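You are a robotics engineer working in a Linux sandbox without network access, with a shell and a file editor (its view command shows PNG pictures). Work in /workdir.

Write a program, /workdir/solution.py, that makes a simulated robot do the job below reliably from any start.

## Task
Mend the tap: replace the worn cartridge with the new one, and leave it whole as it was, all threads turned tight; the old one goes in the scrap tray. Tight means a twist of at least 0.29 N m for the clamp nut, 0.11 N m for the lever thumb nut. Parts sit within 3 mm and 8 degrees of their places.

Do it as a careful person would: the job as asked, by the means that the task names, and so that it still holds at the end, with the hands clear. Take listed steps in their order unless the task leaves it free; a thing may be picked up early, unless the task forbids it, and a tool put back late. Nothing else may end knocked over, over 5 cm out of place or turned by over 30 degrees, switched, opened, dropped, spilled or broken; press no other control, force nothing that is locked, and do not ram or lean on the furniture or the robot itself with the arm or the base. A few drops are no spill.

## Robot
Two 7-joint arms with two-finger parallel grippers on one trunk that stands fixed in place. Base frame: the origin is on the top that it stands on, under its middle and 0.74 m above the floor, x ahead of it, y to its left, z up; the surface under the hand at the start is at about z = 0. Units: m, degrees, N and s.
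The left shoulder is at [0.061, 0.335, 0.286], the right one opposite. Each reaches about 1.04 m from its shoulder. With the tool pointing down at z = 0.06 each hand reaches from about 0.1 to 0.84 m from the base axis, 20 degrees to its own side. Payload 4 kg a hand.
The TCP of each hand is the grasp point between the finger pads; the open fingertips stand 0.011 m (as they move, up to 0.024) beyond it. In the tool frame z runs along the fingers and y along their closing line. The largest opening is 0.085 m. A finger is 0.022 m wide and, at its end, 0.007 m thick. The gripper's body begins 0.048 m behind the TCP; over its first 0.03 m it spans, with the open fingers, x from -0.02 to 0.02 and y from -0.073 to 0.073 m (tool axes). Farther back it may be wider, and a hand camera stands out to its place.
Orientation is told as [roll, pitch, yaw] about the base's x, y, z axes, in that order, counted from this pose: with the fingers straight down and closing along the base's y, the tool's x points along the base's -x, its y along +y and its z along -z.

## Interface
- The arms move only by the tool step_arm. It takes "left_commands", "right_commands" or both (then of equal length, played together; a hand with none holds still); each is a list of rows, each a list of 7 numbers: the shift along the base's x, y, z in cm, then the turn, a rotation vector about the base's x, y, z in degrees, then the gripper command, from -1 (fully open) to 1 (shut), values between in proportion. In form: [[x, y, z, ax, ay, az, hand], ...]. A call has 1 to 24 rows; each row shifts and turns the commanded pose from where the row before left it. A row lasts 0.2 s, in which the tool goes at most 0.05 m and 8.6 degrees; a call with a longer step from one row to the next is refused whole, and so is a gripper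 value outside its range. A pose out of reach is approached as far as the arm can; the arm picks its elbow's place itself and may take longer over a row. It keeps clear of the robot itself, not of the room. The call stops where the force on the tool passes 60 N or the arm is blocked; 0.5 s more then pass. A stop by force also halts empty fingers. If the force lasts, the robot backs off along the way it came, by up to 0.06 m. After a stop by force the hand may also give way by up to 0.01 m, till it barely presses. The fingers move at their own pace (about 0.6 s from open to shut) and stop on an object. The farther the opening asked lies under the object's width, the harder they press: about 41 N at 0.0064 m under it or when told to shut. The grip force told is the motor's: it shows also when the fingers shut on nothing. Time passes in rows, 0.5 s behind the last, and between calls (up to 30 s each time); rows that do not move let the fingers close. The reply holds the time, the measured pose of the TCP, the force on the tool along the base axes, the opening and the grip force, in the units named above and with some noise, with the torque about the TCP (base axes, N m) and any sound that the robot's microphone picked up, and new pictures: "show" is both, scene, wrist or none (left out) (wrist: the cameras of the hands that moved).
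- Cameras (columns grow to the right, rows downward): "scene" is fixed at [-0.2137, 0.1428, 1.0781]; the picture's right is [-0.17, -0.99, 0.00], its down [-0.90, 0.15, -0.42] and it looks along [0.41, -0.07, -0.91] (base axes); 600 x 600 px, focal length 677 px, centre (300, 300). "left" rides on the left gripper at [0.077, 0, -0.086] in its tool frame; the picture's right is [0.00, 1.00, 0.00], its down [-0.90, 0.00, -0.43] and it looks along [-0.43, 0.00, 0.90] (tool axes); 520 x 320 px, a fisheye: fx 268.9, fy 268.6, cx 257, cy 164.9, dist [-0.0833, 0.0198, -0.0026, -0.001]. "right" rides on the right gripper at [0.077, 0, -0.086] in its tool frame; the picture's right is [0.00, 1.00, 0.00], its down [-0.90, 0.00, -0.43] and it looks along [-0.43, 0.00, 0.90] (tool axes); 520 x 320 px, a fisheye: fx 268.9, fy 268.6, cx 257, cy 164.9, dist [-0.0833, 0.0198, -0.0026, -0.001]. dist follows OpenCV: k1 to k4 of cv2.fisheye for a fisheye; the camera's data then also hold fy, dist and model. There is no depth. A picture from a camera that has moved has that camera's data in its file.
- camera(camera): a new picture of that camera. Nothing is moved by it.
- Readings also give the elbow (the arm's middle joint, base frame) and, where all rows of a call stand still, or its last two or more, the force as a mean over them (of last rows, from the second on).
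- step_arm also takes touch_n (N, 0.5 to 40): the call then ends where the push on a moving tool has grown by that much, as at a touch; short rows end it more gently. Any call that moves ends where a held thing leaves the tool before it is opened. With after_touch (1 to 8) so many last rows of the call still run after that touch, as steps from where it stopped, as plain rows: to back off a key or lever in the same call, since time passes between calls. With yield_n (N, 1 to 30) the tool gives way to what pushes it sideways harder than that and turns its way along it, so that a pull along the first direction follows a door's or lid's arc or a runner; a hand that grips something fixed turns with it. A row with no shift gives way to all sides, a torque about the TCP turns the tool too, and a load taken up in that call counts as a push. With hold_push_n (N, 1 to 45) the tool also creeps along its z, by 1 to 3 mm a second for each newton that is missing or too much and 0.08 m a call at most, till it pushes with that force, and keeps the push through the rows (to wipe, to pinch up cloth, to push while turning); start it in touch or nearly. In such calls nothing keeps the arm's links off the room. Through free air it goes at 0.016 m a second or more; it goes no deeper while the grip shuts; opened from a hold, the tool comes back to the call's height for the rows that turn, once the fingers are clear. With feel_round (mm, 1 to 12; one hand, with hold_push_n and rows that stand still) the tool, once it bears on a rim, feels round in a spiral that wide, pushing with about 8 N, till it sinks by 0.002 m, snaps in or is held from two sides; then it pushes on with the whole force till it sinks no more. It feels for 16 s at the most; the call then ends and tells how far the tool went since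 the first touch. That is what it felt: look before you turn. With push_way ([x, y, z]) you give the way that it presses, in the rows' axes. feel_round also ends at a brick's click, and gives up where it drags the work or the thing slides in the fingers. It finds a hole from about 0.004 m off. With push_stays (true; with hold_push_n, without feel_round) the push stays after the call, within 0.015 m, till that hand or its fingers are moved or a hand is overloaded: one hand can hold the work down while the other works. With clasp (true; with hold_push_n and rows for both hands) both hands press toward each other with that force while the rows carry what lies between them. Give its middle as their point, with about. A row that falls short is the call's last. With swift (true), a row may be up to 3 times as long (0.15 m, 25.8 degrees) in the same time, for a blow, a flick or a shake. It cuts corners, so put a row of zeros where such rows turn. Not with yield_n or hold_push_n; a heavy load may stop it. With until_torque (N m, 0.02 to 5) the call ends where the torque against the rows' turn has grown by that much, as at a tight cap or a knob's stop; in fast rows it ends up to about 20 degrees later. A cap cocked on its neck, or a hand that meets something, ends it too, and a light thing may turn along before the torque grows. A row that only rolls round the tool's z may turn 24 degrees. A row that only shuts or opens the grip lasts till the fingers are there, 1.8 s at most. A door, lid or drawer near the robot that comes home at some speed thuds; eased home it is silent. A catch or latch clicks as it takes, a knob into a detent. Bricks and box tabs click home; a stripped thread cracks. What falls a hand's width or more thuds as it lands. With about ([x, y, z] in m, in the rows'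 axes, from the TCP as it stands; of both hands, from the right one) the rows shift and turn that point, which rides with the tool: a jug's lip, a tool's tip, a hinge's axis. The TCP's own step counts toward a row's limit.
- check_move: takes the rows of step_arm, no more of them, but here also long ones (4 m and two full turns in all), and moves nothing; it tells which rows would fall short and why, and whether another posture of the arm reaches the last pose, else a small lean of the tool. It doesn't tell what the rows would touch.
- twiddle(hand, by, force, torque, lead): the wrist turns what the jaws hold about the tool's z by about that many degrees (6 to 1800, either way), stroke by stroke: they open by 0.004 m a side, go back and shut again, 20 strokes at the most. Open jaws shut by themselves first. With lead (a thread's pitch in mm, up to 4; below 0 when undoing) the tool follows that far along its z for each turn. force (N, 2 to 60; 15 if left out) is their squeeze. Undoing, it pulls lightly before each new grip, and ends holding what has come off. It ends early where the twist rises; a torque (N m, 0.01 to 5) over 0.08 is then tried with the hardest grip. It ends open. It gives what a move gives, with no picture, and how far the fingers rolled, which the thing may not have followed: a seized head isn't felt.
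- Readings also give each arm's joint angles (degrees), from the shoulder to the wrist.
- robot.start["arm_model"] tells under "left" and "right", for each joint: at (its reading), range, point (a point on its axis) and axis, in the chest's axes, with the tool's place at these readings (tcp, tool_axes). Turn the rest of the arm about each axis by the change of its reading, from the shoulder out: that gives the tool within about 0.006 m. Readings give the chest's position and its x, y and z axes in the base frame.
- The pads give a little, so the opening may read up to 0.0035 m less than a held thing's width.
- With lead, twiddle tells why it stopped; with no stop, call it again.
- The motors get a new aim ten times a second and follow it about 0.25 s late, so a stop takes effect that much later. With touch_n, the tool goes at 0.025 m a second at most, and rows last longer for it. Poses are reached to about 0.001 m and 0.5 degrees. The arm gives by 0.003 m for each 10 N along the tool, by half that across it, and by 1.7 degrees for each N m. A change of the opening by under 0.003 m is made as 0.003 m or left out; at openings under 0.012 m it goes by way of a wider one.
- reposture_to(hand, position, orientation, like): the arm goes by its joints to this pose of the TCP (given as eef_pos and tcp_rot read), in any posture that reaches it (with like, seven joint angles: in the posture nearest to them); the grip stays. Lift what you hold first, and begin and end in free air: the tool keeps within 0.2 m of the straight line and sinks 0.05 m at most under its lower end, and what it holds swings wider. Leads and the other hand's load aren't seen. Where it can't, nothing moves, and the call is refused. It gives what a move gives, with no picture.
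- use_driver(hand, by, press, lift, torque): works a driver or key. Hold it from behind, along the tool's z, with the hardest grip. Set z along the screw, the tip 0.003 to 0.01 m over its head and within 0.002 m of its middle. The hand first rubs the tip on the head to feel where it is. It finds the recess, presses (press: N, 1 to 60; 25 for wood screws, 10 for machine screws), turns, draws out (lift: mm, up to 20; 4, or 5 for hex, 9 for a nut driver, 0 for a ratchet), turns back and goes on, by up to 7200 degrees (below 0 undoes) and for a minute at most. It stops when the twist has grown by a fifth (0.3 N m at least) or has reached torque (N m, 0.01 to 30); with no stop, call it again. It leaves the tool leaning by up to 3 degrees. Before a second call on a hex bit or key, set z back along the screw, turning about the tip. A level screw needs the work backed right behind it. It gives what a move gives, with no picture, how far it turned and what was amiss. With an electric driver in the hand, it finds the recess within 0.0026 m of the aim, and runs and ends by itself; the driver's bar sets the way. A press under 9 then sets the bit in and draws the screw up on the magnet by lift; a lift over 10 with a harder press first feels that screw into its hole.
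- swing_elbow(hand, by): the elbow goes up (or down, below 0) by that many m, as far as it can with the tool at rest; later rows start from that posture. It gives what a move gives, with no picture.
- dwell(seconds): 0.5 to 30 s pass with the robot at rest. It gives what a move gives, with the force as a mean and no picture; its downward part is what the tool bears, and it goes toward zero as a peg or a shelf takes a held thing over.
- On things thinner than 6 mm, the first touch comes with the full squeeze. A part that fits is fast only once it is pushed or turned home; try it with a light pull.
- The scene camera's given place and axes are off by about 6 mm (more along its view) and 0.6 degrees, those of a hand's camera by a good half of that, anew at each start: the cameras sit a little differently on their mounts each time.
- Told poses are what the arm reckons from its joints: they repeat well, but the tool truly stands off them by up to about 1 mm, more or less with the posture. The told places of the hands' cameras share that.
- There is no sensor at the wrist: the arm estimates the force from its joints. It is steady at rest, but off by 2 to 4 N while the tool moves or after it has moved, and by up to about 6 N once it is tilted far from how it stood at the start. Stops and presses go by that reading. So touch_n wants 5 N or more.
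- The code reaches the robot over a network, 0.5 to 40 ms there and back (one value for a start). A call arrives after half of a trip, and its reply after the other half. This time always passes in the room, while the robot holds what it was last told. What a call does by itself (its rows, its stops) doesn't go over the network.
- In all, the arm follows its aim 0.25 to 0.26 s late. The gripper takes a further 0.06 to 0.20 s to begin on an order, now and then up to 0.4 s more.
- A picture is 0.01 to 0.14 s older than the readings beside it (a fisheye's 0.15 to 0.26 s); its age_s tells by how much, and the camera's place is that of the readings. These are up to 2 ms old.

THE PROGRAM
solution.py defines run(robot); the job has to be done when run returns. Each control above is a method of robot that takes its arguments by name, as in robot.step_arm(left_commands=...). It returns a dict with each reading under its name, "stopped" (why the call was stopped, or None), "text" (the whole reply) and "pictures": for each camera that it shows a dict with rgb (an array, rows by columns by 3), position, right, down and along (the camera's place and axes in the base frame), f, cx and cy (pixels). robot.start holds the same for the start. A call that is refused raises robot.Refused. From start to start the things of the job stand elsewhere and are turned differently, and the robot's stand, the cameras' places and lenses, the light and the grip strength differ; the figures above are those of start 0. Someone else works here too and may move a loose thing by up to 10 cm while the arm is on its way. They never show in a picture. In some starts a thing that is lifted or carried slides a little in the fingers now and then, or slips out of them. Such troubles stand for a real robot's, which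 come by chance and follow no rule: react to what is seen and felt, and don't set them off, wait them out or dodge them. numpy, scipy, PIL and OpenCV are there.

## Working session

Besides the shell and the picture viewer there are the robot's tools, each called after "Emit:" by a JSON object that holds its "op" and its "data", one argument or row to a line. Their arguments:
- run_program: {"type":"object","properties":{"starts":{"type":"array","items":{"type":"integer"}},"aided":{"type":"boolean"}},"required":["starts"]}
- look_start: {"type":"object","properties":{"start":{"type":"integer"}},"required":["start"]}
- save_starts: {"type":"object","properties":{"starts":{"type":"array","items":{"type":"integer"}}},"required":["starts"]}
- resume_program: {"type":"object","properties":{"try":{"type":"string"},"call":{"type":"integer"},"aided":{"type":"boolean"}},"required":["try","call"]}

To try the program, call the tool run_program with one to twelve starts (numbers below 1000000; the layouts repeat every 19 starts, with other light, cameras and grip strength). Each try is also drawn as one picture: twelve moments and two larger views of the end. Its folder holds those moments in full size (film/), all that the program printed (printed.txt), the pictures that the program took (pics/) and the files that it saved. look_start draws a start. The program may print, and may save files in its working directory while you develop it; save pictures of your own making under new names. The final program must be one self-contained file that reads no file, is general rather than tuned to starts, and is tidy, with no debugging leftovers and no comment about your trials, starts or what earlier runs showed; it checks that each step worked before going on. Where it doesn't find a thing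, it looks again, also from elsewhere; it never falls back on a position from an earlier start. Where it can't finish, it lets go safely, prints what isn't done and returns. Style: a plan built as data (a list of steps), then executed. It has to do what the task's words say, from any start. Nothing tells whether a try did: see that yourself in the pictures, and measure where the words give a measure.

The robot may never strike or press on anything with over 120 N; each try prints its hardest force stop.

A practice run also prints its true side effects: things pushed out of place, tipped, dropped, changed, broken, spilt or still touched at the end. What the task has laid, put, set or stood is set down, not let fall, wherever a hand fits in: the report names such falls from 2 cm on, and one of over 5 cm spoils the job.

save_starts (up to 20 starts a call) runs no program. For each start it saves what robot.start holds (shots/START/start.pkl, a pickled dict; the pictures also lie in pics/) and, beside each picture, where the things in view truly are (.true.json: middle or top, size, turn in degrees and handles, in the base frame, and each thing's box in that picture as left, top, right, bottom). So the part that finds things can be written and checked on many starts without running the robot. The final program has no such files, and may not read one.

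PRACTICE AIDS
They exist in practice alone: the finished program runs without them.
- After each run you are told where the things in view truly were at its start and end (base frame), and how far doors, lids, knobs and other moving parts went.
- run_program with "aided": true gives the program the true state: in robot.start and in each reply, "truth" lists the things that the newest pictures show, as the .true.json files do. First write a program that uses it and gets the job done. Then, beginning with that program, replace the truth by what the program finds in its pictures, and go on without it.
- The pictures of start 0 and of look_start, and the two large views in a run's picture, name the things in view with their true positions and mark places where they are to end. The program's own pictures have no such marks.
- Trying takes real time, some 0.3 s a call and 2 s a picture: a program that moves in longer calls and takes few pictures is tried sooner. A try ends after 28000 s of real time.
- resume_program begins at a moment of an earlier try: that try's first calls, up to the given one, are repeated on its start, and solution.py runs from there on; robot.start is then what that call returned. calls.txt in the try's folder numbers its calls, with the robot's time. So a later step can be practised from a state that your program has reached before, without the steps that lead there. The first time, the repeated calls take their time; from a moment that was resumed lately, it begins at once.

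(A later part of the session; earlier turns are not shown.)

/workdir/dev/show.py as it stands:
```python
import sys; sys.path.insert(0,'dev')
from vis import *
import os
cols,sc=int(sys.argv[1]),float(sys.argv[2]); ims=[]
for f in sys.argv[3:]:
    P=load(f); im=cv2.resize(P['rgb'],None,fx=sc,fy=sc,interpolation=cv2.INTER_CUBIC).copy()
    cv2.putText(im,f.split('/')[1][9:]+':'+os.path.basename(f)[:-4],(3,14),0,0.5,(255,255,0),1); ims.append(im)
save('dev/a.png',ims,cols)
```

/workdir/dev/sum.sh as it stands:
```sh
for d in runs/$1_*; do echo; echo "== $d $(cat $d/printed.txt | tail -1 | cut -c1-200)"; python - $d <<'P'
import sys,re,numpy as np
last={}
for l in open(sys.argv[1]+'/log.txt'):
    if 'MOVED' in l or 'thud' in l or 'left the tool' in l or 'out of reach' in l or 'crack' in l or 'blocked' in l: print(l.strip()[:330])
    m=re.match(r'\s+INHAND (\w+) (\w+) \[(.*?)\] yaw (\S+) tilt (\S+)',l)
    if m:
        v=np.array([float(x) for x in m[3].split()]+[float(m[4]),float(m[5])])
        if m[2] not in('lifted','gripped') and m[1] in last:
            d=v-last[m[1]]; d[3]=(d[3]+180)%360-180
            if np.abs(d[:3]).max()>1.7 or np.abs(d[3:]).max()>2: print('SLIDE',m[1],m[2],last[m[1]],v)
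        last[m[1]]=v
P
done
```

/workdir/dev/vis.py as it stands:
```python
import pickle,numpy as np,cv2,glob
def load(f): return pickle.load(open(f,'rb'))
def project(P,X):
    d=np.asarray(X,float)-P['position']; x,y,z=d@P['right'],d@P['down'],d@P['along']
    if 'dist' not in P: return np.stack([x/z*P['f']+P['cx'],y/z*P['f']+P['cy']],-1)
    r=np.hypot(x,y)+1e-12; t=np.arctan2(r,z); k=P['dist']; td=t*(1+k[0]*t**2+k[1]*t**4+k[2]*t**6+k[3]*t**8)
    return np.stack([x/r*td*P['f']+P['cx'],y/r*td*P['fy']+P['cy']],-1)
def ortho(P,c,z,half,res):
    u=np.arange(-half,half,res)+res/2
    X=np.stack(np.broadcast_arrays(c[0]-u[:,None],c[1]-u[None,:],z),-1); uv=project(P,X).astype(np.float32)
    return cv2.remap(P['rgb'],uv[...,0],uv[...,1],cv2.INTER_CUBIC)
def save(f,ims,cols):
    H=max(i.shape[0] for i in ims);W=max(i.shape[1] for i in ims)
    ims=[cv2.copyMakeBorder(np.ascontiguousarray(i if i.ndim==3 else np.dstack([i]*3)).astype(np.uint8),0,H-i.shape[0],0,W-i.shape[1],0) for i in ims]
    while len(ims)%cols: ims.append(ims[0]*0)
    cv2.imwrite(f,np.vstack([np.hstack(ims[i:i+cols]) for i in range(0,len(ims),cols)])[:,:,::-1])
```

View /workdir/start0/pics/000_scene.png

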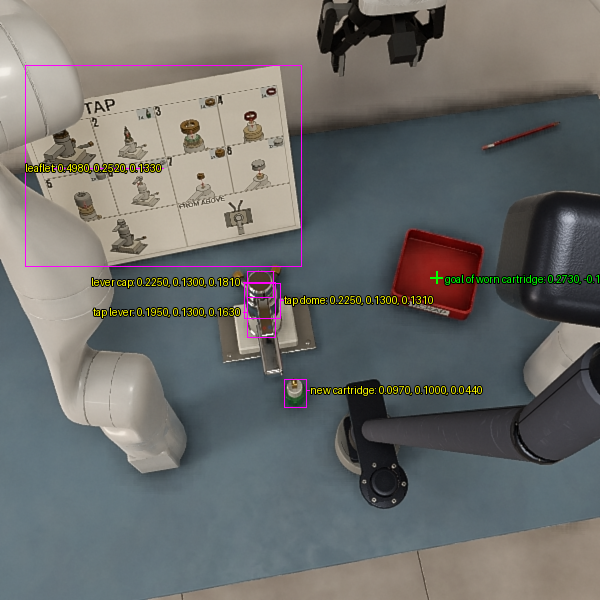

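```bash
cd /workdir; awk '/## fit new/,0' runs/025_start3/log.txt | sed -e 's/|q.* e [-0-9. ]*//' | cut -c1-210 | grep -v '^back\|^grip t.* g0 *$' | head -150
```

```text
## fit new
  YAW -160.244409 0.04473220836498891
over t295 p 330.1 -10.6 279.5 r 0.1 -0.1 -160.1 F 0.7 -1.5 0.4 T 0.01 o 44.4 g0 
go t296 p 329.6 -10.8 135.3 r 0.2 -0.2 -160.0 F 1.5 0.6 0.5 T -0.15 o 44.4 g0 
go t297 p 329.8 -11.2 91.2 r -0.2 0.3 -160.1 F 2.0 0.5 0.6 T 0.01 o 44.4 g0 
go t299 p 330.7 -10.9 66.4 r -0.2 0.3 -160.1 F 1.2 -0.6 0.8 T 0.16 o 44.4 g0 
grip t300 p 330.6 -10.9 66.5 r -0.2 0.3 -160.1 F 1.3 -0.5 0.9 T 0.16 o 23.9 g49 
  INHAND new gripped [-0.7 -0.  22.5] yaw -117 tilt 0 open 0.0239
up t303 p 329.6 -11.3 270.8 r -0.2 0.3 -160.1 F 0.9 -0.6 0.7 T -0.09 o 23.9 g49 
  INHAND new picked [-0.9  0.5 22.8] yaw -117 tilt 0 open 0.0239
carry t305 p 325.3 129.6 271.7 r -0.1 0.2 -153.3 F 1.4 0.6 0.8 T -0.02 o 23.9 g48 
  INHAND new brought [-0.2 -0.5 21.7] yaw -117 tilt 0 open 0.0239
go t306 p 325.1 129.8 200.9 r -0.1 0.3 -153.3 F 0.3 0.3 0.5 T -0.16 o 23.9 g49 
insert t308 p 324.8 129.9 173.3 r -0.1 0.2 -153.3 F 0.6 0.6 -0.1 T 0.13 o 23.9 g48 
insert t311 p 325.3 129.5 161.6 r -0.1 0.2 -153.3 F 1.4 0.2 0.6 T 0.10 o 23.9 g48 ["stopped in row 8 (right hand): the force on the tool changed by as much as was asked; the commanded pose now lies on the row's
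go t313 p 325.2 129.9 190.5 r -0.3 -0.1 -153.3 F 0.5 1.1 1.9 T -0.05 o 39.6 g0 
  FITTED {'name': 'new cartridge', 'centre': [0.325, 0.129, 0.139], 'size': [0.042, 0.035, 0.088], 'yaw': 90.0, 'tilt': 0, 'foot_top_z': [0.095, 0.184]}
go t314 p 325.8 129.4 280.9 r 0.1 0.0 -153.3 F 0.3 -0.1 0.3 T 0.04 o 39.6 g0 
## fit clamp
over t317 p 431.1 -232.0 280.1 r 0.3 0.0 -89.9 F 0.0 -0.2 0.4 T -0.18 o 70.4 g0 
go t319 p 431.8 -231.9 84.7 r 0.0 0.1 -89.8 F 0.2 0.4 -0.5 T 0.01 o 70.4 g0 
go t320 p 430.5 -230.4 38.6 r 0.0 0.1 -89.8 F 1.4 0.7 1.0 T 0.10 o 70.4 g0 
go t322 p 430.7 -230.6 23.6 r 0.0 0.1 -89.9 F 0.2 -0.1 0.8 T -0.11 o 70.4 g0 
grip t323 p 430.7 -231.2 23.7 r 0.1 -0.3 -89.8 F 0.7 0.3 1.2 T -0.18 o 49.6 g48 
  INHAND clamp gripped [ 0.3  0.3 15.7] yaw 45 tilt 0 open 0.0496
up t326 p 430.2 -230.7 228.4 r 0.1 -0.3 -89.8 F -0.2 0.5 0.0 T -0.04 o 49.6 g50 
  INHAND clamp picked [ 0.8 -0.2 15.4] yaw 45 tilt 0 open 0.0496
carry t329 p 324.1 130.6 228.3 r 0.3 0.1 -89.9 F 1.0 1.2 -0.4 T 0.02 o 49.6 g49 
  INHAND clamp brought [ 0.4 -0.2 15.3] yaw 44 tilt 1 open 0.0496
go t330 p 325.5 128.9 211.8 r -0.2 -0.1 -89.9 F 1.1 1.4 0.2 T 0.02 o 49.6 g48 
insert t334 p 325.2 129.7 160.5 r -0.2 -0.1 -89.9 F 1.6 -0.3 0.6 T -0.07 o 49.6 g48 
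insert t336 p 324.8 129.4 147.1 r -0.2 -0.2 -89.9 F 0.2 0.9 2.0 T -0.03 o 49.6 g49 ["stopped in row 8 (right hand): the force on the tool changed by as much as was asked; the commanded pose now lies on the row'
start t338 p 324.3 129.9 146.9 r -0.2 0.0 179.7 F -2.0 0.5 2.6 T 0.17 o 49.6 g48 
go t342 p 325.2 130.6 145.9 r 0.1 0.0 -75.2 F 2.0 -0.1 0.9 T -0.05 o 62.9 g0 
grip t344 p 324.7 130.4 146.6 r 0.0 0.0 -75.2 F 0.1 -0.3 1.2 T -0.16 o 49.1 g49 
turn t349 p 324.8 129.3 145.5 r -0.1 -0.1 94.4 F 0.1 -3.7 3.6 T 0.04 o 49.1 g48 
go t355 p 324.8 130.4 146.4 r 0.1 -0.1 -75.5 F 1.2 -0.5 1.9 T -0.05 o 62.4 g0 
grip t356 p 324.9 130.2 146.4 r -0.3 -0.2 -75.5 F 1.2 -0.6 1.6 T -0.05 o 49.6 g48 
turn t360 p 324.8 129.9 145.7 r -0.4 -0.1 94.7 F 1.9 -3.9 1.8 T -0.12 o 49.6 g49 
go t365 p 324.8 129.8 145.1 r -0.1 0.0 -75.3 F 0.3 0.4 0.3 T -0.07 o 62.4 g0 
grip t367 p 324.8 129.8 145.2 r -0.1 0.0 -75.3 F 0.3 0.3 0.4 T -0.09 o 48.9 g48 
turn t369 p 324.5 129.8 144.7 r -0.2 0.0 -145.7 F 1.0 -1.8 2.2 T -0.06 o 48.9 g48 ['stopped in row 6 (right hand): the torque grew by the amount asked; the commanded pose is now the measured one']
go t373 p 324.6 130.8 143.8 r -0.2 0.3 -74.8 F 1.8 0.3 0.4 T -0.11 o 62.0 g0 
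grip t374 p 324.7 130.7 143.9 r -0.1 0.3 -74.8 F 1.8 0.8 0.6 T -0.13 o 49.1 g49 
turn t379 p 324.8 129.3 143.0 r -0.1 0.3 94.8 F 1.6 -4.0 1.6 T -0.19 o 49.1 g47 
go t384 p 324.4 129.9 143.7 r -0.3 -0.2 -75.1 F 0.0 0.0 2.5 T -0.05 o 62.0 g0 
grip t386 p 324.9 130.0 144.1 r -0.2 -0.2 -75.1 F 0.8 -0.2 1.1 T -0.03 o 49.6 g48 
turn t389 p 324.8 130.4 143.0 r -0.3 -0.2 95.1 F 2.9 0.3 0.7 T -0.01 o 49.6 g48 
go t394 p 324.3 130.2 142.5 r 0.0 -0.1 -74.9 F 1.4 0.6 1.0 T -0.14 o 62.4 g0 
grip t396 p 324.6 130.3 142.5 r 0.1 -0.1 -74.9 F 2.5 1.1 0.5 T -0.20 o 48.9 g49 
turn t401 p 324.9 129.8 141.8 r -0.2 -0.3 128.0 F 1.4 0.9 1.2 T -0.28 o 48.9 g48 ['stopped in row 12 (right hand): the torque grew by the amount asked; the commanded pose is now the measured one']
go t405 p 325.0 129.1 143.6 r -0.2 -0.2 -119.7 F 0.1 -0.1 0.7 T -0.16 o 62.0 g0 
twiddle t418 p 324.3 129.5 143.3 r -0.1 -0.3 -130.2 F 1.5 -1.7 1.2 T -0.10 o 73.2 g0 ['fingers rolled: 1.0', 'strokes: 2', 'stopped: the twist at the wrist rose to the torque asked for']
go t420 p 324.0 129.1 173.6 r 0.1 0.1 -130.1 F 0.2 0.5 0.6 T -0.06 o 65.2 g0 
  FITTED {'name': 'clamp nut', 'centre': [0.325, 0.13, 0.127], 'size': [0.05, 0.05, 0.016], 'yaw': -51.0, 'tilt': 0, 'foot_top_z': [0.119, 0.135]}
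go t422 p 324.5 128.7 278.9 r -0.2 -0.2 -130.1 F 0.6 -0.1 1.2 T 0.01 o 64.8 g0 
## fit ring
over t425 p 491.4 -158.1 280.1 r 0.2 -0.2 -90.1 F 0.3 -0.8 1.0 T -0.05 o 54.0 g0 
go t427 p 491.6 -159.1 85.0 r 0.1 -0.2 -90.1 F 1.4 -1.1 0.4 T -0.02 o 54.0 g0 
go t428 p 490.2 -158.5 36.0 r -0.4 0.2 -90.1 F -0.7 0.9 1.5 T 0.00 o 54.0 g0 
go t430 p 491.3 -159.0 24.9 r -0.4 0.2 -90.1 F 1.1 0.5 1.1 T -0.20 o 54.0 g0 
grip t431 p 491.4 -159.1 24.9 r -0.4 0.2 -90.1 F 1.1 0.7 1.3 T -0.20 o 34.0 g48 
  INHAND ring gripped [ 0.  -0.3 19.9] yaw 0 tilt 0 open 0.034
up t434 p 491.7 -159.2 229.2 r -0.4 0.1 -90.1 F 0.1 -0.8 0.6 T -0.06 o 34.0 g49 
  INHAND ring picked [ 0.2  0.4 20.2] yaw 0 tilt 0 open 0.034
carry t437 p 326.0 129.5 230.0 r -0.3 0.2 -90.1 F 2.0 0.4 0.9 T -0.06 o 34.0 g48 
  INHAND ring brought [-0.6  0.1 20. ] yaw 0 tilt 0 open 0.034
go t438 p 324.8 130.2 212.2 r 0.2 -0.1 -89.8 F 1.6 0.1 1.0 T 0.09 o 34.0 g49 
insert t441 p 324.9 130.4 176.2 r 0.2 -0.1 -89.8 F -0.1 0.0 0.1 T -0.19 o 34.0 g49 ["stopped in row 11 (right hand): the force on the tool changed by as much as was asked; the commanded pose now lies on the row
insert t444 p 325.2 130.4 159.6 r 0.2 -0.1 -89.8 F 0.0 0.4 2.2 T -0.03 o 34.0 g49 ["stopped in row 11 (right hand): the force on the tool changed by as much as was asked; the commanded pose now lies on the row'
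go t446 p 324.7 131.1 190.3 r -0.5 0.2 -89.8 F 2.3 0.3 -0.3 T -0.09 o 48.9 g0 
  FITTED {'name': 'heat stop ring', 'centre': [0.325, 0.13, 0.14], 'size': [0.034, 0.034, 0.01], 'yaw': -90.0, 'tilt': 0, 'foot_top_z': [0.135, 0.145]}
go t448 p 325.1 130.8 279.8 r -0.1 -0.1 -89.9 F 2.3 -0.4 1.0 T -0.08 o 48.9 g0 
## fit dome
over t450 p 359.9 -170.3 279.6 r 0.0 -0.1 -89.8 F 1.6 0.8 0.9 T -0.14 o 75.6 g0 
go t451 p 359.7 -169.8 91.0 r -0.1 -0.3 -89.7 F 1.1 1.2 0.9 T -0.18 o 75.6 g0 
go t452 p 359.7 -170.1 60.1 r 0.3 0.4 -89.8 F 1.2 -0.6 0.6 T 0.03 o 75.6 g0 
go t454 p 359.8 -170.3 32.4 r 0.3 0.4 -89.8 F 1.2 -0.1 0.8 T 0.05 o 75.6 g0 
grip t456 p 359.9 -170.4 32.8 r 0.3 0.4 -89.8 F 1.8 0.4 0.8 T 0.11 o 54.7 g49 
  INHAND dome gripped [ 0.3  0.  13.8] yaw 0 tilt 0 open 0.0547
up t458 p 359.4 -169.9 238.3 r 0.3 0.4 -89.8 F 0.4 -0.6 0.4 T -0.07 o 54.7 g49 
  INHAND dome picked [ 0.8  0.5 13.3] yaw 0 tilt 0 open 0.0547
carry t460 p 324.3 130.6 238.0 r 0.2 0.1 -90.4 F 0.6 0.4 1.0 T -0.30 o 54.7 g49 
  INHAND dome brought [ 0.4  0.7 13. ] yaw 0 tilt 0 open 0.0547
go t461 p 324.5 129.2 220.9 r 0.2 0.1 -90.4 F 0.2 -0.2 0.4 T -0.10 o 54.7 g48 
insert t464 p 324.5 128.9 157.9 r 0.2 0.1 -90.4 F 1.2 0.1 -0.8 T -0.10 o 54.7 g48 
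insert t467 p 324.8 129.4 146.4 r 0.2 0.1 -90.4 F 0.8 -0.5 2.2 T 0.07 o 54.7 g48 ["stopped in row 9 (right hand): the force on the tool changed by as much as was asked; the commanded pose now lies on the row's 
push t468 p 324.8 129.8 146.2 r 0.4 0.3 -90.3 F -0.3 -3.5 11.1 T 0.09 o 54.7 g49 
go t470 p 324.7 128.5 170.8 r -0.3 -0.4 -90.3 F 0.7 -0.2 0.9 T 0.04 o 70.8 g0 
go t472 p 324.9 130.5 186.5 r 0.0 0.2 -90.3 F 1.2 -1.1 0.6 T -0.13 o 30.8 g0 
touchtop t475 p 325.2 130.8 174.5 r 0.0 0.2 -90.3 F 1.1 -0.4 1.9 T -0.15 o 30.8 g0 ["stopped in row 9 (right hand): the force on the tool changed by as much as was asked; the commanded pose now lies on the row'
press t477 p 324.9 130.9 172.8 r 0.0 0.4 -90.3 F -1.8 -10.6 40.0 T -0.25 o 30.4 g10 ['heard: snap']
go t478 p 325.4 130.1 186.9 r 0.1 -0.2 -90.3 F -0.3 -0.9 0.1 T 0.06 o 31.2 g0 ['stopped in row 2 (right hand): the held thing left the tool; the commanded pose is now the measured one']
go t478 p 324.3 130.9 213.4 r 0.1 -0.2 -90.2 F 1.2 0.7 -0.5 T -0.09 o 31.2 g0 
  FITTED {'name': 'tap dome', 'centre': [0.325, 0.13, 0.131], 'size': [0.055, 0.055, 0.038], 'yaw': -90.0, 'tilt': 0, 'foot_top_z': [0.112, 0.151]}
go t480 p 324.8 131.4 279.8 r -0.1 0.3 -90.3 F -0.2 -1.7 -0.2 T -0.07 o 31.2 g0 
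## fit lever
over t482 p 269.5 271.1 278.8 r 0.1 0.2 179.8 F 0.8 -1.1 0.3 T 0.04 o 60.3 g0 
go t484 p 269.8 271.2 85.1 r 0.0 0.3 179.9 F 1.1 -0.2 0.2 T -0.02 o 60.3 g0 
go t485 p 268.8 270.7 43.2 r -0.2 -0.1 179.9 F 0.8 -0.9 1.0 T -0.06 o 60.3 g0 
go t487 p 269.3 270.7 24.9 r -0.2 -0.1 179.9 F 0.4 0.0 2.7 T -0.04 o 60.3 g0 
grip t488 p 268.8 271.4 25.9 r -0.3 -0.1 179.9 F 0.8 0.9 1.5 T -0.07 o 40.0 g48 
  INHAND lever gripped [ 0.2 -0.  16.9] yaw 91 tilt 0 open 0.04
up t490 p 268.4 271.0 231.2 r -0.2 -0.1 179.9 F 1.6 -0.7 -1.2 T -0.02 o 40.0 g49 
  INHAND lever picked [ 0.6 -0.5 17.2] yaw 91 tilt 0 open 0.04
carry t492 p 324.6 130.1 230.7 r -0.2 0.0 179.9 F 0.2 -1.2 -0.8 T -0.13 o 40.0 g49 
  INHAND lever brought [ 0.4 -0.4 16.7] yaw 91 tilt 0 open 0.04
go t492 p 325.0 129.9 213.4 r -0.1 -0.1 179.0 F 1.0 -0.5 -1.0 T 0.12 o 40.0 g49 
insert t494 p 324.8 129.8 191.1 r -0.1 -0.1 179.1 F 2.2 0.2 -0.6 T -0.05 o 40.0 g48 
insert t497 p 324.6 129.7 180.1 r -0.1 -0.1 179.1 F 1.2 -2.1 1.0 T 0.17 o 40.0 g48 ["stopped in row 9 (right hand): the force on the tool changed by as much as was asked; the commanded pose now lies on the row'
go t498 p 324.6 129.6 210.3 r 0.2 -0.1 179.1 F 0.4 0.7 1.4 T -0.10 o 54.7 g0 
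  FITTED {'name': 'tap lever', 'centre': [0.295, 0.13, 0.162], 'size': [0.04, 0.1, 0.018], 'yaw': -90.0, 'tilt': 3, 'foot_top_z': [0.15, 0.174]}
go t500 p 324.5 130.0 280.0 r -0.1 0.1 179.0 F 0.3 0.1 1.3 T -0.18 o 54.7 g0 
## fit thumb
over t503 p 280.5 -120.0 279.8 r 0.1 0.3 -89.9 F 2.4 -0.7 2.3 T -0.03 o 39.6 g0 
go t504 p 280.1 -119.7 85.3 r -0.1 0.0 -90.0 F 1.2 0.1 2.2 T -0.01 o 39.6 g0 
go t505 p 280.1 -120.1 39.6 r -0.2 0.1 -90.1 F 0.6 -0.7 1.0 T -0.15 o 39.6 g0 
go t507 p 280.6 -119.6 25.9 r -0.1 0.1 -90.1 F 0.9 0.2 1.8 T 0.13 o 39.6 g0 
grip t508 p 280.7 -119.7 26.1 r -0.1 0.1 -90.1 F 1.2 0.2 2.0 T 0.14 o 20.0 g49 
  INHAND thumb gripped [-0.3  0.3 20.1] yaw 56 tilt 0 open 0.02
up t510 p 280.3 -119.9 231.6 r -0.1 0.1 -90.1 F 1.0 -0.9 0.7 T -0.05 o 20.0 g49 
  INHAND thumb picked [-0.1 -0.3 20.6] yaw 56 tilt 0 open 0.02
carry t512 p 325.0 129.8 230.5 r 0.2 0.1 -90.1 F 1.2 -1.5 2.2 T -0.02 o 20.0 g49 
  INHAND thumb brought [-0.8 -0.1 20.5] yaw 56 tilt 0 open 0.02
go t513 p 324.7 130.8 214.7 r 0.2 0.1 -90.0 F 1.0 -0.6 1.2 T -0.07 o 20.0 g49 
insert t513 p 325.0 130.6 214.5 r 0.1 0.0 -90.1 F 0.9 -0.6 1.1 T -0.03 o 20.0 g49 
insert t516 p 325.0 130.5 207.1 r 0.1 0.0 -90.1 F 0.6 -0.5 0.1 T 0.04 o 20.0 g49 ["stopped in row 7 (right hand): the force on the tool changed by as much as was asked; the commanded pose now lies on the row's 
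feel t521 p 324.8 130.3 200.9 r 0.4 1.1 -90.0 F 0.0 -0.4 0.9 T -0.06 o 20.0 g49 ['the right tool went since the first touch: [-0.0001, -0.0004, -0.0001]', 'stopped in row 3 (right hand): it sank and bears again
start t523 p 325.5 129.8 200.7 r 0.0 0.1 179.5 F 2.6 -2.6 4.8 T 0.02 o 20.0 g49 
go t528 p 324.0 130.1 200.6 r 0.2 -0.2 -75.0 F 1.3 -0.8 0.1 T -0.22 o 31.6 g0 
grip t529 p 324.7 130.0 200.4 r 0.4 -0.1 -75.1 F 2.7 0.7 0.8 T -0.21 o 19.6 g49 
turn t530 p 324.9 129.9 200.2 r -0.2 0.0 -108.2 F 1.6 1.2 0.4 T -0.09 o 19.6 g48 ['stopped in row 3 (right hand): the torque grew by the amount asked; the commanded pose is now the measured one']
go t533 p 324.8 129.5 200.0 r 0.3 -0.3 -74.9 F 0.6 0.2 1.1 T -0.05 o 32.3 g0 
grip t534 p 324.8 129.8 199.6 r 0.3 -0.4 -74.9 F 0.5 -0.1 2.0 T -0.05 o 19.6 g49 
turn t536 p 324.5 129.7 199.3 r 0.0 -0.2 -142.6 F 1.5 0.3 1.1 T -0.16 o 19.6 g49 ['stopped in row 6 (right hand): the torque grew by the amount asked; the commanded pose is now the measured one']
go t539 p 324.4 129.6 199.4 r -0.2 0.2 -75.1 F 0.5 -0.2 1.4 T -0.19 o 32.3 g0 
grip t540 p 324.9 129.9 199.9 r -0.2 0.2 -75.1 F -0.4 -0.1 0.2 T -0.19 o 20.0 g49 
turn t542 p 324.9 129.9 199.8 r -0.3 0.1 -118.9 F 1.7 0.5 0.9 T -0.15 o 20.0 g49 ['stopped in row 4 (right hand): the torque grew by the amount asked; the commanded pose is now the measured one']
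go t545 p 325.3 129.9 199.7 r -0.1 -0.4 -75.1 F 0.4 -0.5 0.5 T 0.01 o 31.6 g0 
grip t546 p 324.9 129.9 199.7 r -0.2 -0.4 -75.1 F -0.9 -1.7 0.6 T -0.03 o 19.6 g48 
turn t550 p 324.8 130.2 199.3 r 0.0 -0.3 95.1 F -0.4 -1.1 2.3 T -0.09 o 19.2 g48 
go t554 p 324.8 130.4 198.4 r -0.1 0.0 -75.2 F 1.4 -0.1 1.1 T -0.01 o 32.3 g0 
grip t555 p 324.7 130.4 198.3 r -0.1 0.0 -75.2 F 1.2 -0.1 1.3 T -0.03 o 19.6 g49 
turn t559 p 325.0 129.6 197.9 r 0.0 -0.2 94.6 F 2.3 -3.2 1.5 T -0.15 o 19.6 g49 
go t564 p 324.7 130.4 198.7 r 0.0 -0.1 -75.1 F 1.5 0.3 1.7 T -0.03 o 32.3 g0 
grip t565 p 324.7 130.4 198.8 r 0.0 -0.1 -75.1 F 1.5 0.3 1.8 T -0.03 o 20.0 g49 
turn t568 p 324.9 129.6 198.3 r -0.1 -0.1 94.6 F 2.1 -3.0 1.2 T -0.14 o 20.0 g49 
go t574 p 325.4 130.3 198.2 r -0.3 0.0 -75.1 F 0.1 0.0 0.3 T 0.13 o 31.6 g0 
grip t574 p 324.9 130.2 198.3 r -0.4 -0.1 -75.1 F -0.2 -0.8 0.5 T 0.05 o 19.6 g49 
turn t578 p 324.8 129.5 197.6 r -0.3 -0.2 94.5 F -0.6 -2.3 1.0 T 0.07 o 19.6 g49 
```

```bash
cd /workdir; python - <<'E'
import json,collections
names=collections.defaultdict(list)
for s in range(39):
    seen={}
    for c in ['scene','left','right']:
        for t in json.load(open(f'shots/{s}/pics/000_{c}.true.json'))['things']:
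            seen[t['name']]=t
    print(s,[(n,[round(v,2) for v in t.get('centre',t.get('top',[]))],t.get('size')) for n,t in seen.items() if n not in ('lever cap','tap lever','tap dome','new cartridge','scrap tray','leaflet') and 'goal' not in n])
E
```

```text
0 [('masking tape', [0.53, 0.73, 0.01], [0.112, 0.112, 0.025])]
1 []
2 []
3 []
4 []
5 []
6 []
7 []
8 []
9 [('masking tape', [0.48, 0.83, 0.01], [0.112, 0.112, 0.025])]
10 []
11 []
12 []
13 []
14 []
15 []
16 []
17 []
18 []
19 []
20 []
21 []
22 []
23 []
24 []
25 []
26 []
27 []
28 []
29 []
30 []
31 []
32 []
33 []
34 []
35 []
36 []
37 []
38 []
```

```bash
cd /workdir; python dev/show.py 4 0.9 runs/027_start{0,2,4,7,9,10,15,16}/00[12]*.pkl
```

```text
(no output)
```

View /workdir/dev/a.png

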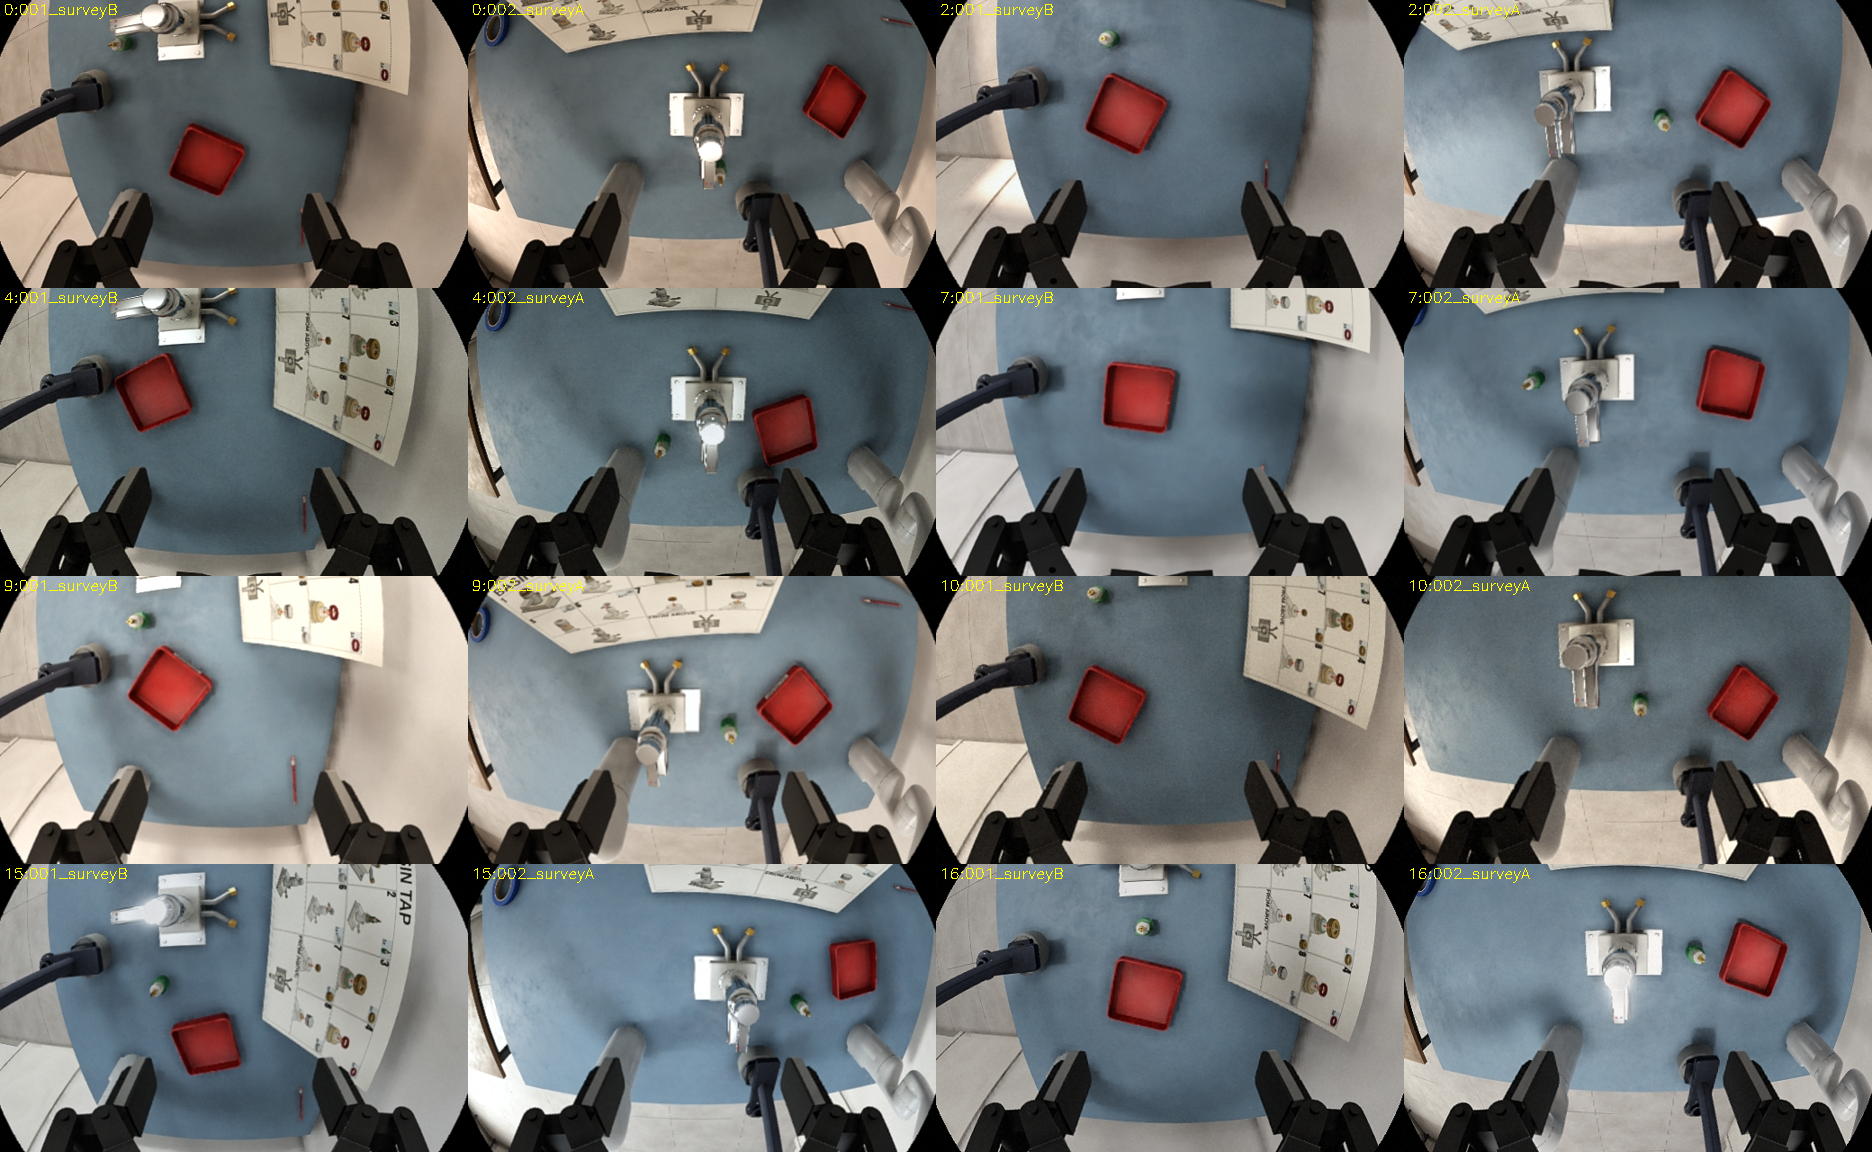

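```bash
cd /workdir; cat runs/027_start2/log.txt | cut -c1-170; sed -n '/^def run/,$p' runs/027_start2/solution.py | head -50; bash dev/sum.sh 025 | cut -c1-220
```

```text
left t2 p 250.7 679.5 400.3 r 0.1 0.2 -25.3 F 0.7 -0.5 -0.2 T -0.01 o 85.3 g0 |q -34 12 36 77 -7 92 -86 e 0.13 0.39 0.70 
go t5 p 330.1 -0.4 419.6 r -0.2 0.1 -90.3 F -1.0 -1.6 -2.3 T 0.06 o 85.3 g0 |q 63 16 19 68 -5 97 44 e 0.12 -0.23 0.69 
  cam a None None None [0.3303 0.0756 0.5065] [-0.0052 -0.4276 -0.904 ] 0.204 ['stopped', 'text', 'taken', 'truth', 'pictures']
  cam a None None None [0.3305 0.0756 0.5064] [-0.0049 -0.4279 -0.9038] 0.21 
  cam a None None None [0.3305 0.0757 0.5063] [-0.0046 -0.4281 -0.9037] 0.193 
  cam a None None None [0.3305 0.0757 0.5063] [-0.0045 -0.4283 -0.9036] 0.198 
still t7 p 330.5 -0.4 419.6 r -0.2 0.1 -90.1 F -0.9 -1.6 -2.1 T 0.04 o 85.3 g0 |q 63 16 19 68 -5 97 44 e 0.12 -0.23 0.69 
go t10 p 300.2 149.6 419.1 r 0.1 0.0 179.8 F -1.7 -4.2 -2.6 T 0.04 o 85.3 g0 |q 75 35 33 39 -19 109 -54 e 0.13 -0.09 0.63 
  cam b None None None [0.3766 0.1492 0.5056] [-4.308e-01  1.000e-04 -9.025e-01] 0.22 
  cam b None None None [0.3768 0.1492 0.5053] [-4.314e-01 -3.000e-04 -9.022e-01] 0.226 
  cam b None None None [0.3768 0.1491 0.5056] [-4.314e-01  1.000e-04 -9.022e-01] 0.208 
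  cam b None None None [0.3768 0.149  0.5056] [-4.314e-01  1.000e-04 -9.022e-01] 0.224 
still t12 p 300.4 149.4 419.2 r 0.1 -0.1 180.0 F -1.7 -4.4 -2.4 T 0.04 o 85.3 g0 |q 75 35 32 39 -19 109 -54 e 0.13 -0.09 0.63 
{'stopped': None, 'text': 'right hand would fall short: row 1, 2 (row 1: joint 6 at its end (1 is at the shoulder); short by 0.251 m and 0.0 degrees; another posture of t
{'stopped': None, 'text': 'every row is in reach', 'every row is in reach': '', 'truth': [{'name': 'new cartridge', 'centre': [0.213, 0.089, 0.044], 'size': [0.042, 0.035
go t15 p 275.3 279.4 269.7 r -0.3 0.0 -89.9 F -1.0 -2.7 0.0 T -0.17 o 85.3 g0 |q 74 53 15 31 -12 98 24 e 0.16 -0.01 0.54 
still t16 p 275.1 279.2 269.5 r -0.3 0.1 -90.1 F -1.0 -2.6 -1.2 T -0.17 o 85.3 g0 |q 74 52 15 31 -13 97 24 e 0.16 -0.01 0.54 
go t18 p 275.1 279.3 269.5 r 0.0 0.0 179.8 F -0.5 -1.1 -0.9 T 0.13 o 85.3 g0 |q 78 53 29 31 -23 98 -63 e 0.14 -0.00 0.54 
  cam c None None None [0.3512 0.2788 0.3561] [-0.4303  0.0026 -0.9027] 0.217 
  cam c None None None [0.3513 0.279  0.3563] [-0.43    0.0019 -0.9028] 0.199 
  cam c None None None [0.3515 0.279  0.3561] [-0.4301  0.0011 -0.9028] 0.215 
  cam c None None None [0.3516 0.279  0.3559] [-0.4301  0.0011 -0.9028] 0.221 
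still t20 p 275.3 279.5 269.5 r 0.0 0.0 179.9 F -0.1 -2.3 -1.5 T 0.12 o 85.3 g0 |q 78 53 29 31 -23 98 -63 e 0.14 0.00 0.54 
go t22 p 274.7 279.4 268.5 r -0.2 0.0 94.7 F -0.4 -1.2 -1.2 T 0.05 o 85.3 g0 |q 81 54 43 32 -34 100 -145 e 0.12 0.01 0.53 
still t23 p 274.7 279.2 268.9 r -0.3 -0.1 94.9 F 0.0 -1.1 -0.5 T 0.06 o 85.3 g0 |q 81 54 43 32 -34 100 -144 e 0.12 0.01 0.53 
go t26 p 275.1 279.1 224.3 r 0.1 -0.1 -179.8 F -0.3 -1.8 0.1 T 0.05 o 85.3 g0 |q 80 54 32 41 -26 91 -60 e 0.12 0.00 0.53 
  cam d None None None [0.3517 0.2787 0.3106] [-0.4324 -0.002  -0.9017] 0.211 
  cam d None None None [0.3517 0.2786 0.3105] [-0.4323 -0.0011 -0.9018] 0.217 
  cam d None None None [0.3517 0.2786 0.3106] [-4.322e-01 -7.000e-04 -9.018e-01] 0.223 
  cam d None None None [0.3516 0.2786 0.3108] [-4.322e-01 -4.000e-04 -9.018e-01] 0.205 
still t28 p 275.2 279.2 224.4 r 0.1 -0.1 180.0 F -0.4 -1.9 0.3 T 0.07 o 85.3 g0 |q 80 54 32 41 -26 91 -60 e 0.12 0.00 0.53 
go t30 p 276.0 278.8 223.3 r -0.1 0.2 -89.8 F 0.9 -0.9 -1.4 T 0.03 o 85.3 g0 |q 60 56 -36 40 29 90 8 e 0.24 -0.04 0.53 
still t31 p 275.5 278.8 224.1 r -0.1 0.3 -90.1 F 0.7 -1.6 -1.0 T 0.02 o 85.3 g0 |q 60 56 -36 40 29 90 8 e 0.24 -0.04 0.53 
go t34 p 275.4 279.3 224.1 r 0.0 0.0 95.1 F -0.5 -2.8 0.2 T 0.01 o 85.3 g0 |q 85 56 49 41 -39 94 -140 e 0.10 0.02 0.52 
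still t35 p 275.3 279.3 224.2 r 0.0 0.0 95.0 F -1.7 -2.6 0.0 T 0.00 o 85.3 g0 |q 85 56 49 41 -38 94 -140 e 0.10 0.02 0.52 
go t36 p 275.1 279.3 259.3 r 0.0 0.1 95.0 F -1.4 -0.9 -2.3 T 0.10 o 85.3 g0 |q 83 55 48 34 -38 99 -142 e 0.11 0.01 0.52 
-150.059925 0.04875587752636168
go t40 p 146.2 49.4 258.9 r -0.2 0.2 -149.8 F -1.3 -0.8 0.0 T 0.06 o 44.1 g0 |q 102 14 31 101 -8 67 -38 e 0.04 -0.22 0.69 
go t41 p 146.4 49.1 218.6 r -0.1 0.0 -150.0 F -0.6 -2.8 1.8 T 0.03 o 44.1 g0 |q 100 17 30 105 -10 60 -36 e 0.04 -0.20 0.69 
still t42 p 146.3 49.3 219.0 r -0.1 0.1 -150.0 F -0.5 -2.7 1.7 T 0.04 o 44.1 g0 |q 100 17 30 105 -10 60 -36 e 0.04 -0.20 0.69 
go t43 p 145.9 49.5 159.1 r 0.0 0.0 -150.0 F -0.1 -1.9 -0.3 T 0.06 o 44.1 g0 |q 98 22 27 111 -13 50 -33 e 0.05 -0.17 0.67 
still t44 p 146.3 49.7 159.4 r -0.1 0.1 -150.0 F -0.3 -1.8 -0.1 T 0.05 o 44.1 g0 |q 97 22 27 111 -13 50 -33 e 0.04 -0.17 0.67 
go t44 p 146.9 49.6 119.3 r -0.1 0.1 -150.0 F -1.0 -2.9 -1.5 T 0.08 o 44.1 g0 |q 96 27 27 114 -17 43 -30 e 0.04 -0.14 0.66 
still t46 p 146.6 49.5 119.5 r -0.1 0.1 -150.0 F -0.9 -3.0 -1.3 T 0.09 o 44.1 g0 |q 96 27 27 114 -17 43 -30 e 0.04 -0.14 0.66 
go t47 p 146.4 49.4 259.6 r -0.2 0.1 -150.0 F -1.9 -2.7 -0.7 T 0.01 o 44.1 g0 |q 100 14 29 101 -8 67 -39 e 0.05 -0.22 0.69 
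def run(robot):
    try: job(robot)
    except Stop as e: print('STOP',e); L('STOP',e)
def job(robot):
    T={t['name']:t for t in robot.start['truth'] if 'centre' in t}
    b=A(robot,'left'); p=(0.25,0.68,0.40); b.go(p,b.yaw_for(p,np.clip(b.q7,-90,90)),tag='left')
    a=A(robot,'right'); a.r=b.r; a.T=T; a.held=None
    def pic(n):
        a.r=robot.step_arm(right_commands=[[0,0,0,0,0,0,a.g]]*2); a.log('still'); a.pic(n)
    def settle(n):
        for k in range(4):
            r=robot.camera(camera='right'); P=r['pictures']['right']
            L('  cam',n,r.get('t'),r.get('right_eef_pos'),r.get('right_tcp_rot'),P['position'],P['along'],P['age_s'],[k for k in r][:30] if k==0 and n=='a' else ''); time.sleep(0.2)
    a.go((0.33,0,0.42),a.easy((0.33,0),-90)); settle('a'); pic('surveyB')
    a.go((0.30,0.15,0.42),-180); settle('b'); pic('surveyA')
    L(robot.check_move(right_commands=[[0,30,0,0,0,0,-1],[0,-30,0,0,0,0,-1]])); L(robot.check_move(right_commands=[[0,3,0,0,0,0,-1]]))
    TAP=np.array(T['lever cap']['centre'][:2]); X,Y=TAP
    a.go((X,Y,0.27),-90); pic('tap90'); a.go(yaw=-180); settle('c'); pic('tap180'); a.go(yaw=-265); pic('tap265')
    a.go((X,Y,0.225),-180); settle('d'); pic('low180'); a.go(yaw=-90); pic('low90'); a.go(yaw=-265); pic('low265'); a.z(0.26)
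    c=np.array(T['new cartridge']['centre'][:2])
    obs=[(TAP,TAP,0.03,0.19),(TAP,TAP-[0.098,0],0.018,0.18),((0,0),(-0.08,0),0.055,0.3),((0.06,0.33),(0.06,0.33),0.08,0.5),(c,c,0.02,0.09),((X+0.17,Y-0.3),(X+0.17,Y+0.3),0.02,0.25)]
    def at(y,z): return np.r_[c,z]-rpy(0,0,y)@[0.077,0,0]
    ys=[y for y in a.easy(c,0,1e-6,0)+np.arange(-140,100,10) if np.linalg.norm(at(y,0.26)+[0,0,0.3095]-[0.06,-0.33,0.286])<0.725]
    cl=np.array([clearance(at(y,0.12),y,0.044,obs) for y in ys]); y=ys[np.argmax(np.minimum(cl,0.03)-np.abs(np.array(ys)+150)*1e-4)]; L(y,cl.max())
    a.go(at(y,0.26),y,g=g_of(0.044))
    for z in(0.22,0.16,0.12):
        if clearance(at(y,z),y,0.044,obs)>0.008: a.z(z); pic(f'top{int(z*100)}')
    a.z(0.26)

== runs/025_start1 done 632 elbow margin 0.08
go t466 p 274.7 179.6 187.0 r -0.1 -0.3 -90.0 F -0.8 -0.3 2.7 T -0.05 o 31.6 g0 |q 52 42 -29 72 20 71 9 e 0.24 -0.11 0.60 ['stopped in row 2 (right hand): the held thing left the tool; the commanded pose is now the measu

== runs/025_start11 done 612 elbow margin 0.07
go t457 p 325.6 129.9 189.0 r -0.3 -0.2 -90.4 F 1.2 0.7 -0.6 T -0.14 o 31.2 g0 |q 44 39 -29 78 19 68 15 e 0.26 -0.15 0.61 ['stopped in row 2 (right hand): the held thing left the tool; the commanded pose is now the measu

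== runs/025_start12 done 664 elbow margin -0.06
go t492 p 275.1 180.0 183.1 r -0.2 -0.3 -90.1 F 1.0 -0.8 -2.4 T -0.12 o 30.8 g0 |q 54 42 -26 73 18 70 10 e 0.23 -0.11 0.60 ['stopped in row 2 (right hand): the held thing left the tool; the commanded pose is now the meas
SLIDE lever brought [-0.7  0.3 16.3 90.   0. ] [-0.4 -0.7 17.8 92.   3. ]
SLIDE cap picked [-0.2 -0.5 16.1  0.   0. ] [ -1.1   0.2  16.5 -10.    0. ]

== runs/025_start13 done 658 elbow margin -0.05
go t493 p 275.1 229.7 185.5 r -0.1 -0.7 -90.0 F -0.9 -0.2 0.0 T 0.16 o 31.2 g0 |q 60 47 -20 60 15 76 12 e 0.22 -0.07 0.57 ['stopped in row 2 (right hand): the held thing left the tool; the commanded pose is now the measu

== runs/025_start14 done 622 elbow margin 0.07
go t459 p 324.8 180.4 188.7 r -0.1 -0.6 -90.1 F -1.3 0.7 -0.6 T -0.08 o 31.2 g0 |q 47 46 -32 66 23 75 12 e 0.27 -0.11 0.58 ['stopped in row 2 (right hand): the held thing left the tool; the commanded pose is now the meas
SLIDE cap brought [-0.6  0.4 18.   0.   0. ] [ 0.1  0.6 16.4  6.   0. ]
go t619 p 324.5 180.6 225.6 r -0.8 -0.5 -89.8 F -1.4 -1.7 0.7 T -0.06 o 12.1 g0 |q 38 54 -65 61 47 90 0 e 0.33 -0.13 0.54 ['stopped in row 2 (right hand): the held thing left the tool; the commanded pose is now the measu

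== runs/025_start2 STOP (None, None, 638.5, None)
go t480 p 275.5 280.4 184.4 r 0.0 -0.3 -90.3 F -0.5 -1.8 -1.2 T 0.13 o 31.6 g0 |q 64 55 -20 44 17 83 12 e 0.22 -0.03 0.53 ['stopped in row 2 (right hand): the held thing left the tool; the commanded pose is now the measu
go t636 p 274.1 279.6 328.9 r 0.5 0.1 -90.0 F 0.2 0.4 -2.0 T 0.09 o 11.9 g0 |q 71 60 -9 2 9 117 19 e 0.19 0.01 0.49 ['right hand out of reach, approached as far as the arm can: row 2 (row 2: joint 4, 6 at its end (1 is a

== runs/025_start3 done 654 elbow margin 0.08
go t478 p 325.4 130.1 186.9 r 0.1 -0.2 -90.3 F -0.3 -0.9 0.1 T 0.06 o 31.2 g0 |q 30 51 -63 77 45 78 -3 e 0.34 -0.18 0.56 ['stopped in row 2 (right hand): the held thing left the tool; the commanded pose is now the measur

== runs/025_start4 done 655 elbow margin -0.01
go t490 p 224.7 130.0 191.5 r 0.0 -0.3 -89.7 F 0.5 0.2 -1.3 T -0.05 o 31.9 g0 |q 46 37 -40 87 25 66 -1 e 0.24 -0.16 0.63 ['stopped in row 2 (right hand): the held thing left the tool; the commanded pose is now the measur

== runs/025_start5 done 633 elbow margin 0.02
SLIDE new brought [  0.3   0.4  22.5 -96.    0. ] [   0.7    0.2   23.9 -100.     0. ]
MOVED near_clamp clamp nut [0.441, -0.141, 0.008] -46.0 [0.375, -0.16, 0.008] -45.0 0
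SLIDE ring brought [-0.3  0.5 19.4  0.   0. ] [  0.1   0.2  17.7 -14.    0. ]
SLIDE dome picked [ 0.6  0.3 14.   0.   0. ] [ 0.6  0.4 12.8  6.   0. ]
go t481 p 325.2 230.3 182.9 r 0.3 -0.6 -89.8 F 0.5 0.2 0.5 T 0.17 o 31.2 g0 |q 56 51 -21 54 17 79 16 e 0.24 -0.06 0.56 ['stopped in row 2 (right hand): the held thing left the tool; the commanded pose is now the measured

== runs/025_start6 done 661 elbow margin -0.04
SLIDE clamp brought [ 0.3 -0.4 13.8 44.   0. ] [ 0.2 -0.6 13.6 41.   0. ]
go t489 p 224.4 229.3 181.7 r 0.0 -0.4 -89.8 F -1.7 2.4 -0.4 T 0.05 o 31.1 g0 |q 63 45 -22 65 16 73 6 e 0.20 -0.07 0.58 ['stopped in row 2 (right hand): the held thing left the tool; the commanded pose is now the measure

== runs/025_start7 STOP ('over', None, 320.5, None)
SLIDE worn carried [ 0.   0.  39.8  1.   0. ] [-0.3 -0.2 43.9  0.   0. ]
SLIDE worn low [-0.3 -0.2 43.9  0.   0. ] [-0.7 -0.  41.   0.   0. ]
over t318 p 278.2 306.2 279.0 r -0.4 0.6 -131.3 F -0.1 -0.1 -0.2 T -0.17 o 44.0 g0 |q 69 65 -57 5 54 111 -25 e 0.20 0.02 0.47 ['right hand out of reach, approached as far as the arm can: row 10 (row 10: joint 4 at its en

== runs/025_start8 done 641 elbow margin 0.16
SLIDE dome picked [ 0.2 -1.  14.6  0.   0. ] [-0.   0.3 16.7  0.   1. ]
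go t469 p 325.6 80.5 192.0 r -0.4 -0.1 -90.0 F -0.2 -0.8 1.0 T -0.37 o 31.2 g0 |q 30 38 -46 86 28 68 10 e 0.29 -0.21 0.62 ['stopped in row 2 (right hand): the held thing left the tool; the commanded pose is now the measu
SLIDE thumb picked [ 0.1  0.5 19.7 59.   0. ] [ 0.5  0.2 20.4 52.   0. ]
SLIDE cap picked [ 0.1  0.1 15.7  0.   0. ] [ 0.6  0.5 16.2  8.   0. ]
SLIDE cap brought [ 0.6  0.5 16.2  8.   0. ] [-0.3  0.3 15.6 12.   0. ]
go t639 p 324.9 80.9 232.1 r -0.7 -0.5 -89.8 F 0.2 -0.9 -0.9 T -0.38 o 12.0 g0 |q 52 29 -7 83 3 70 30 e 0.19 -0.17 0.65 ['stopped in row 1 (right hand): the held thing left the tool; the commanded pose is now the measure
```

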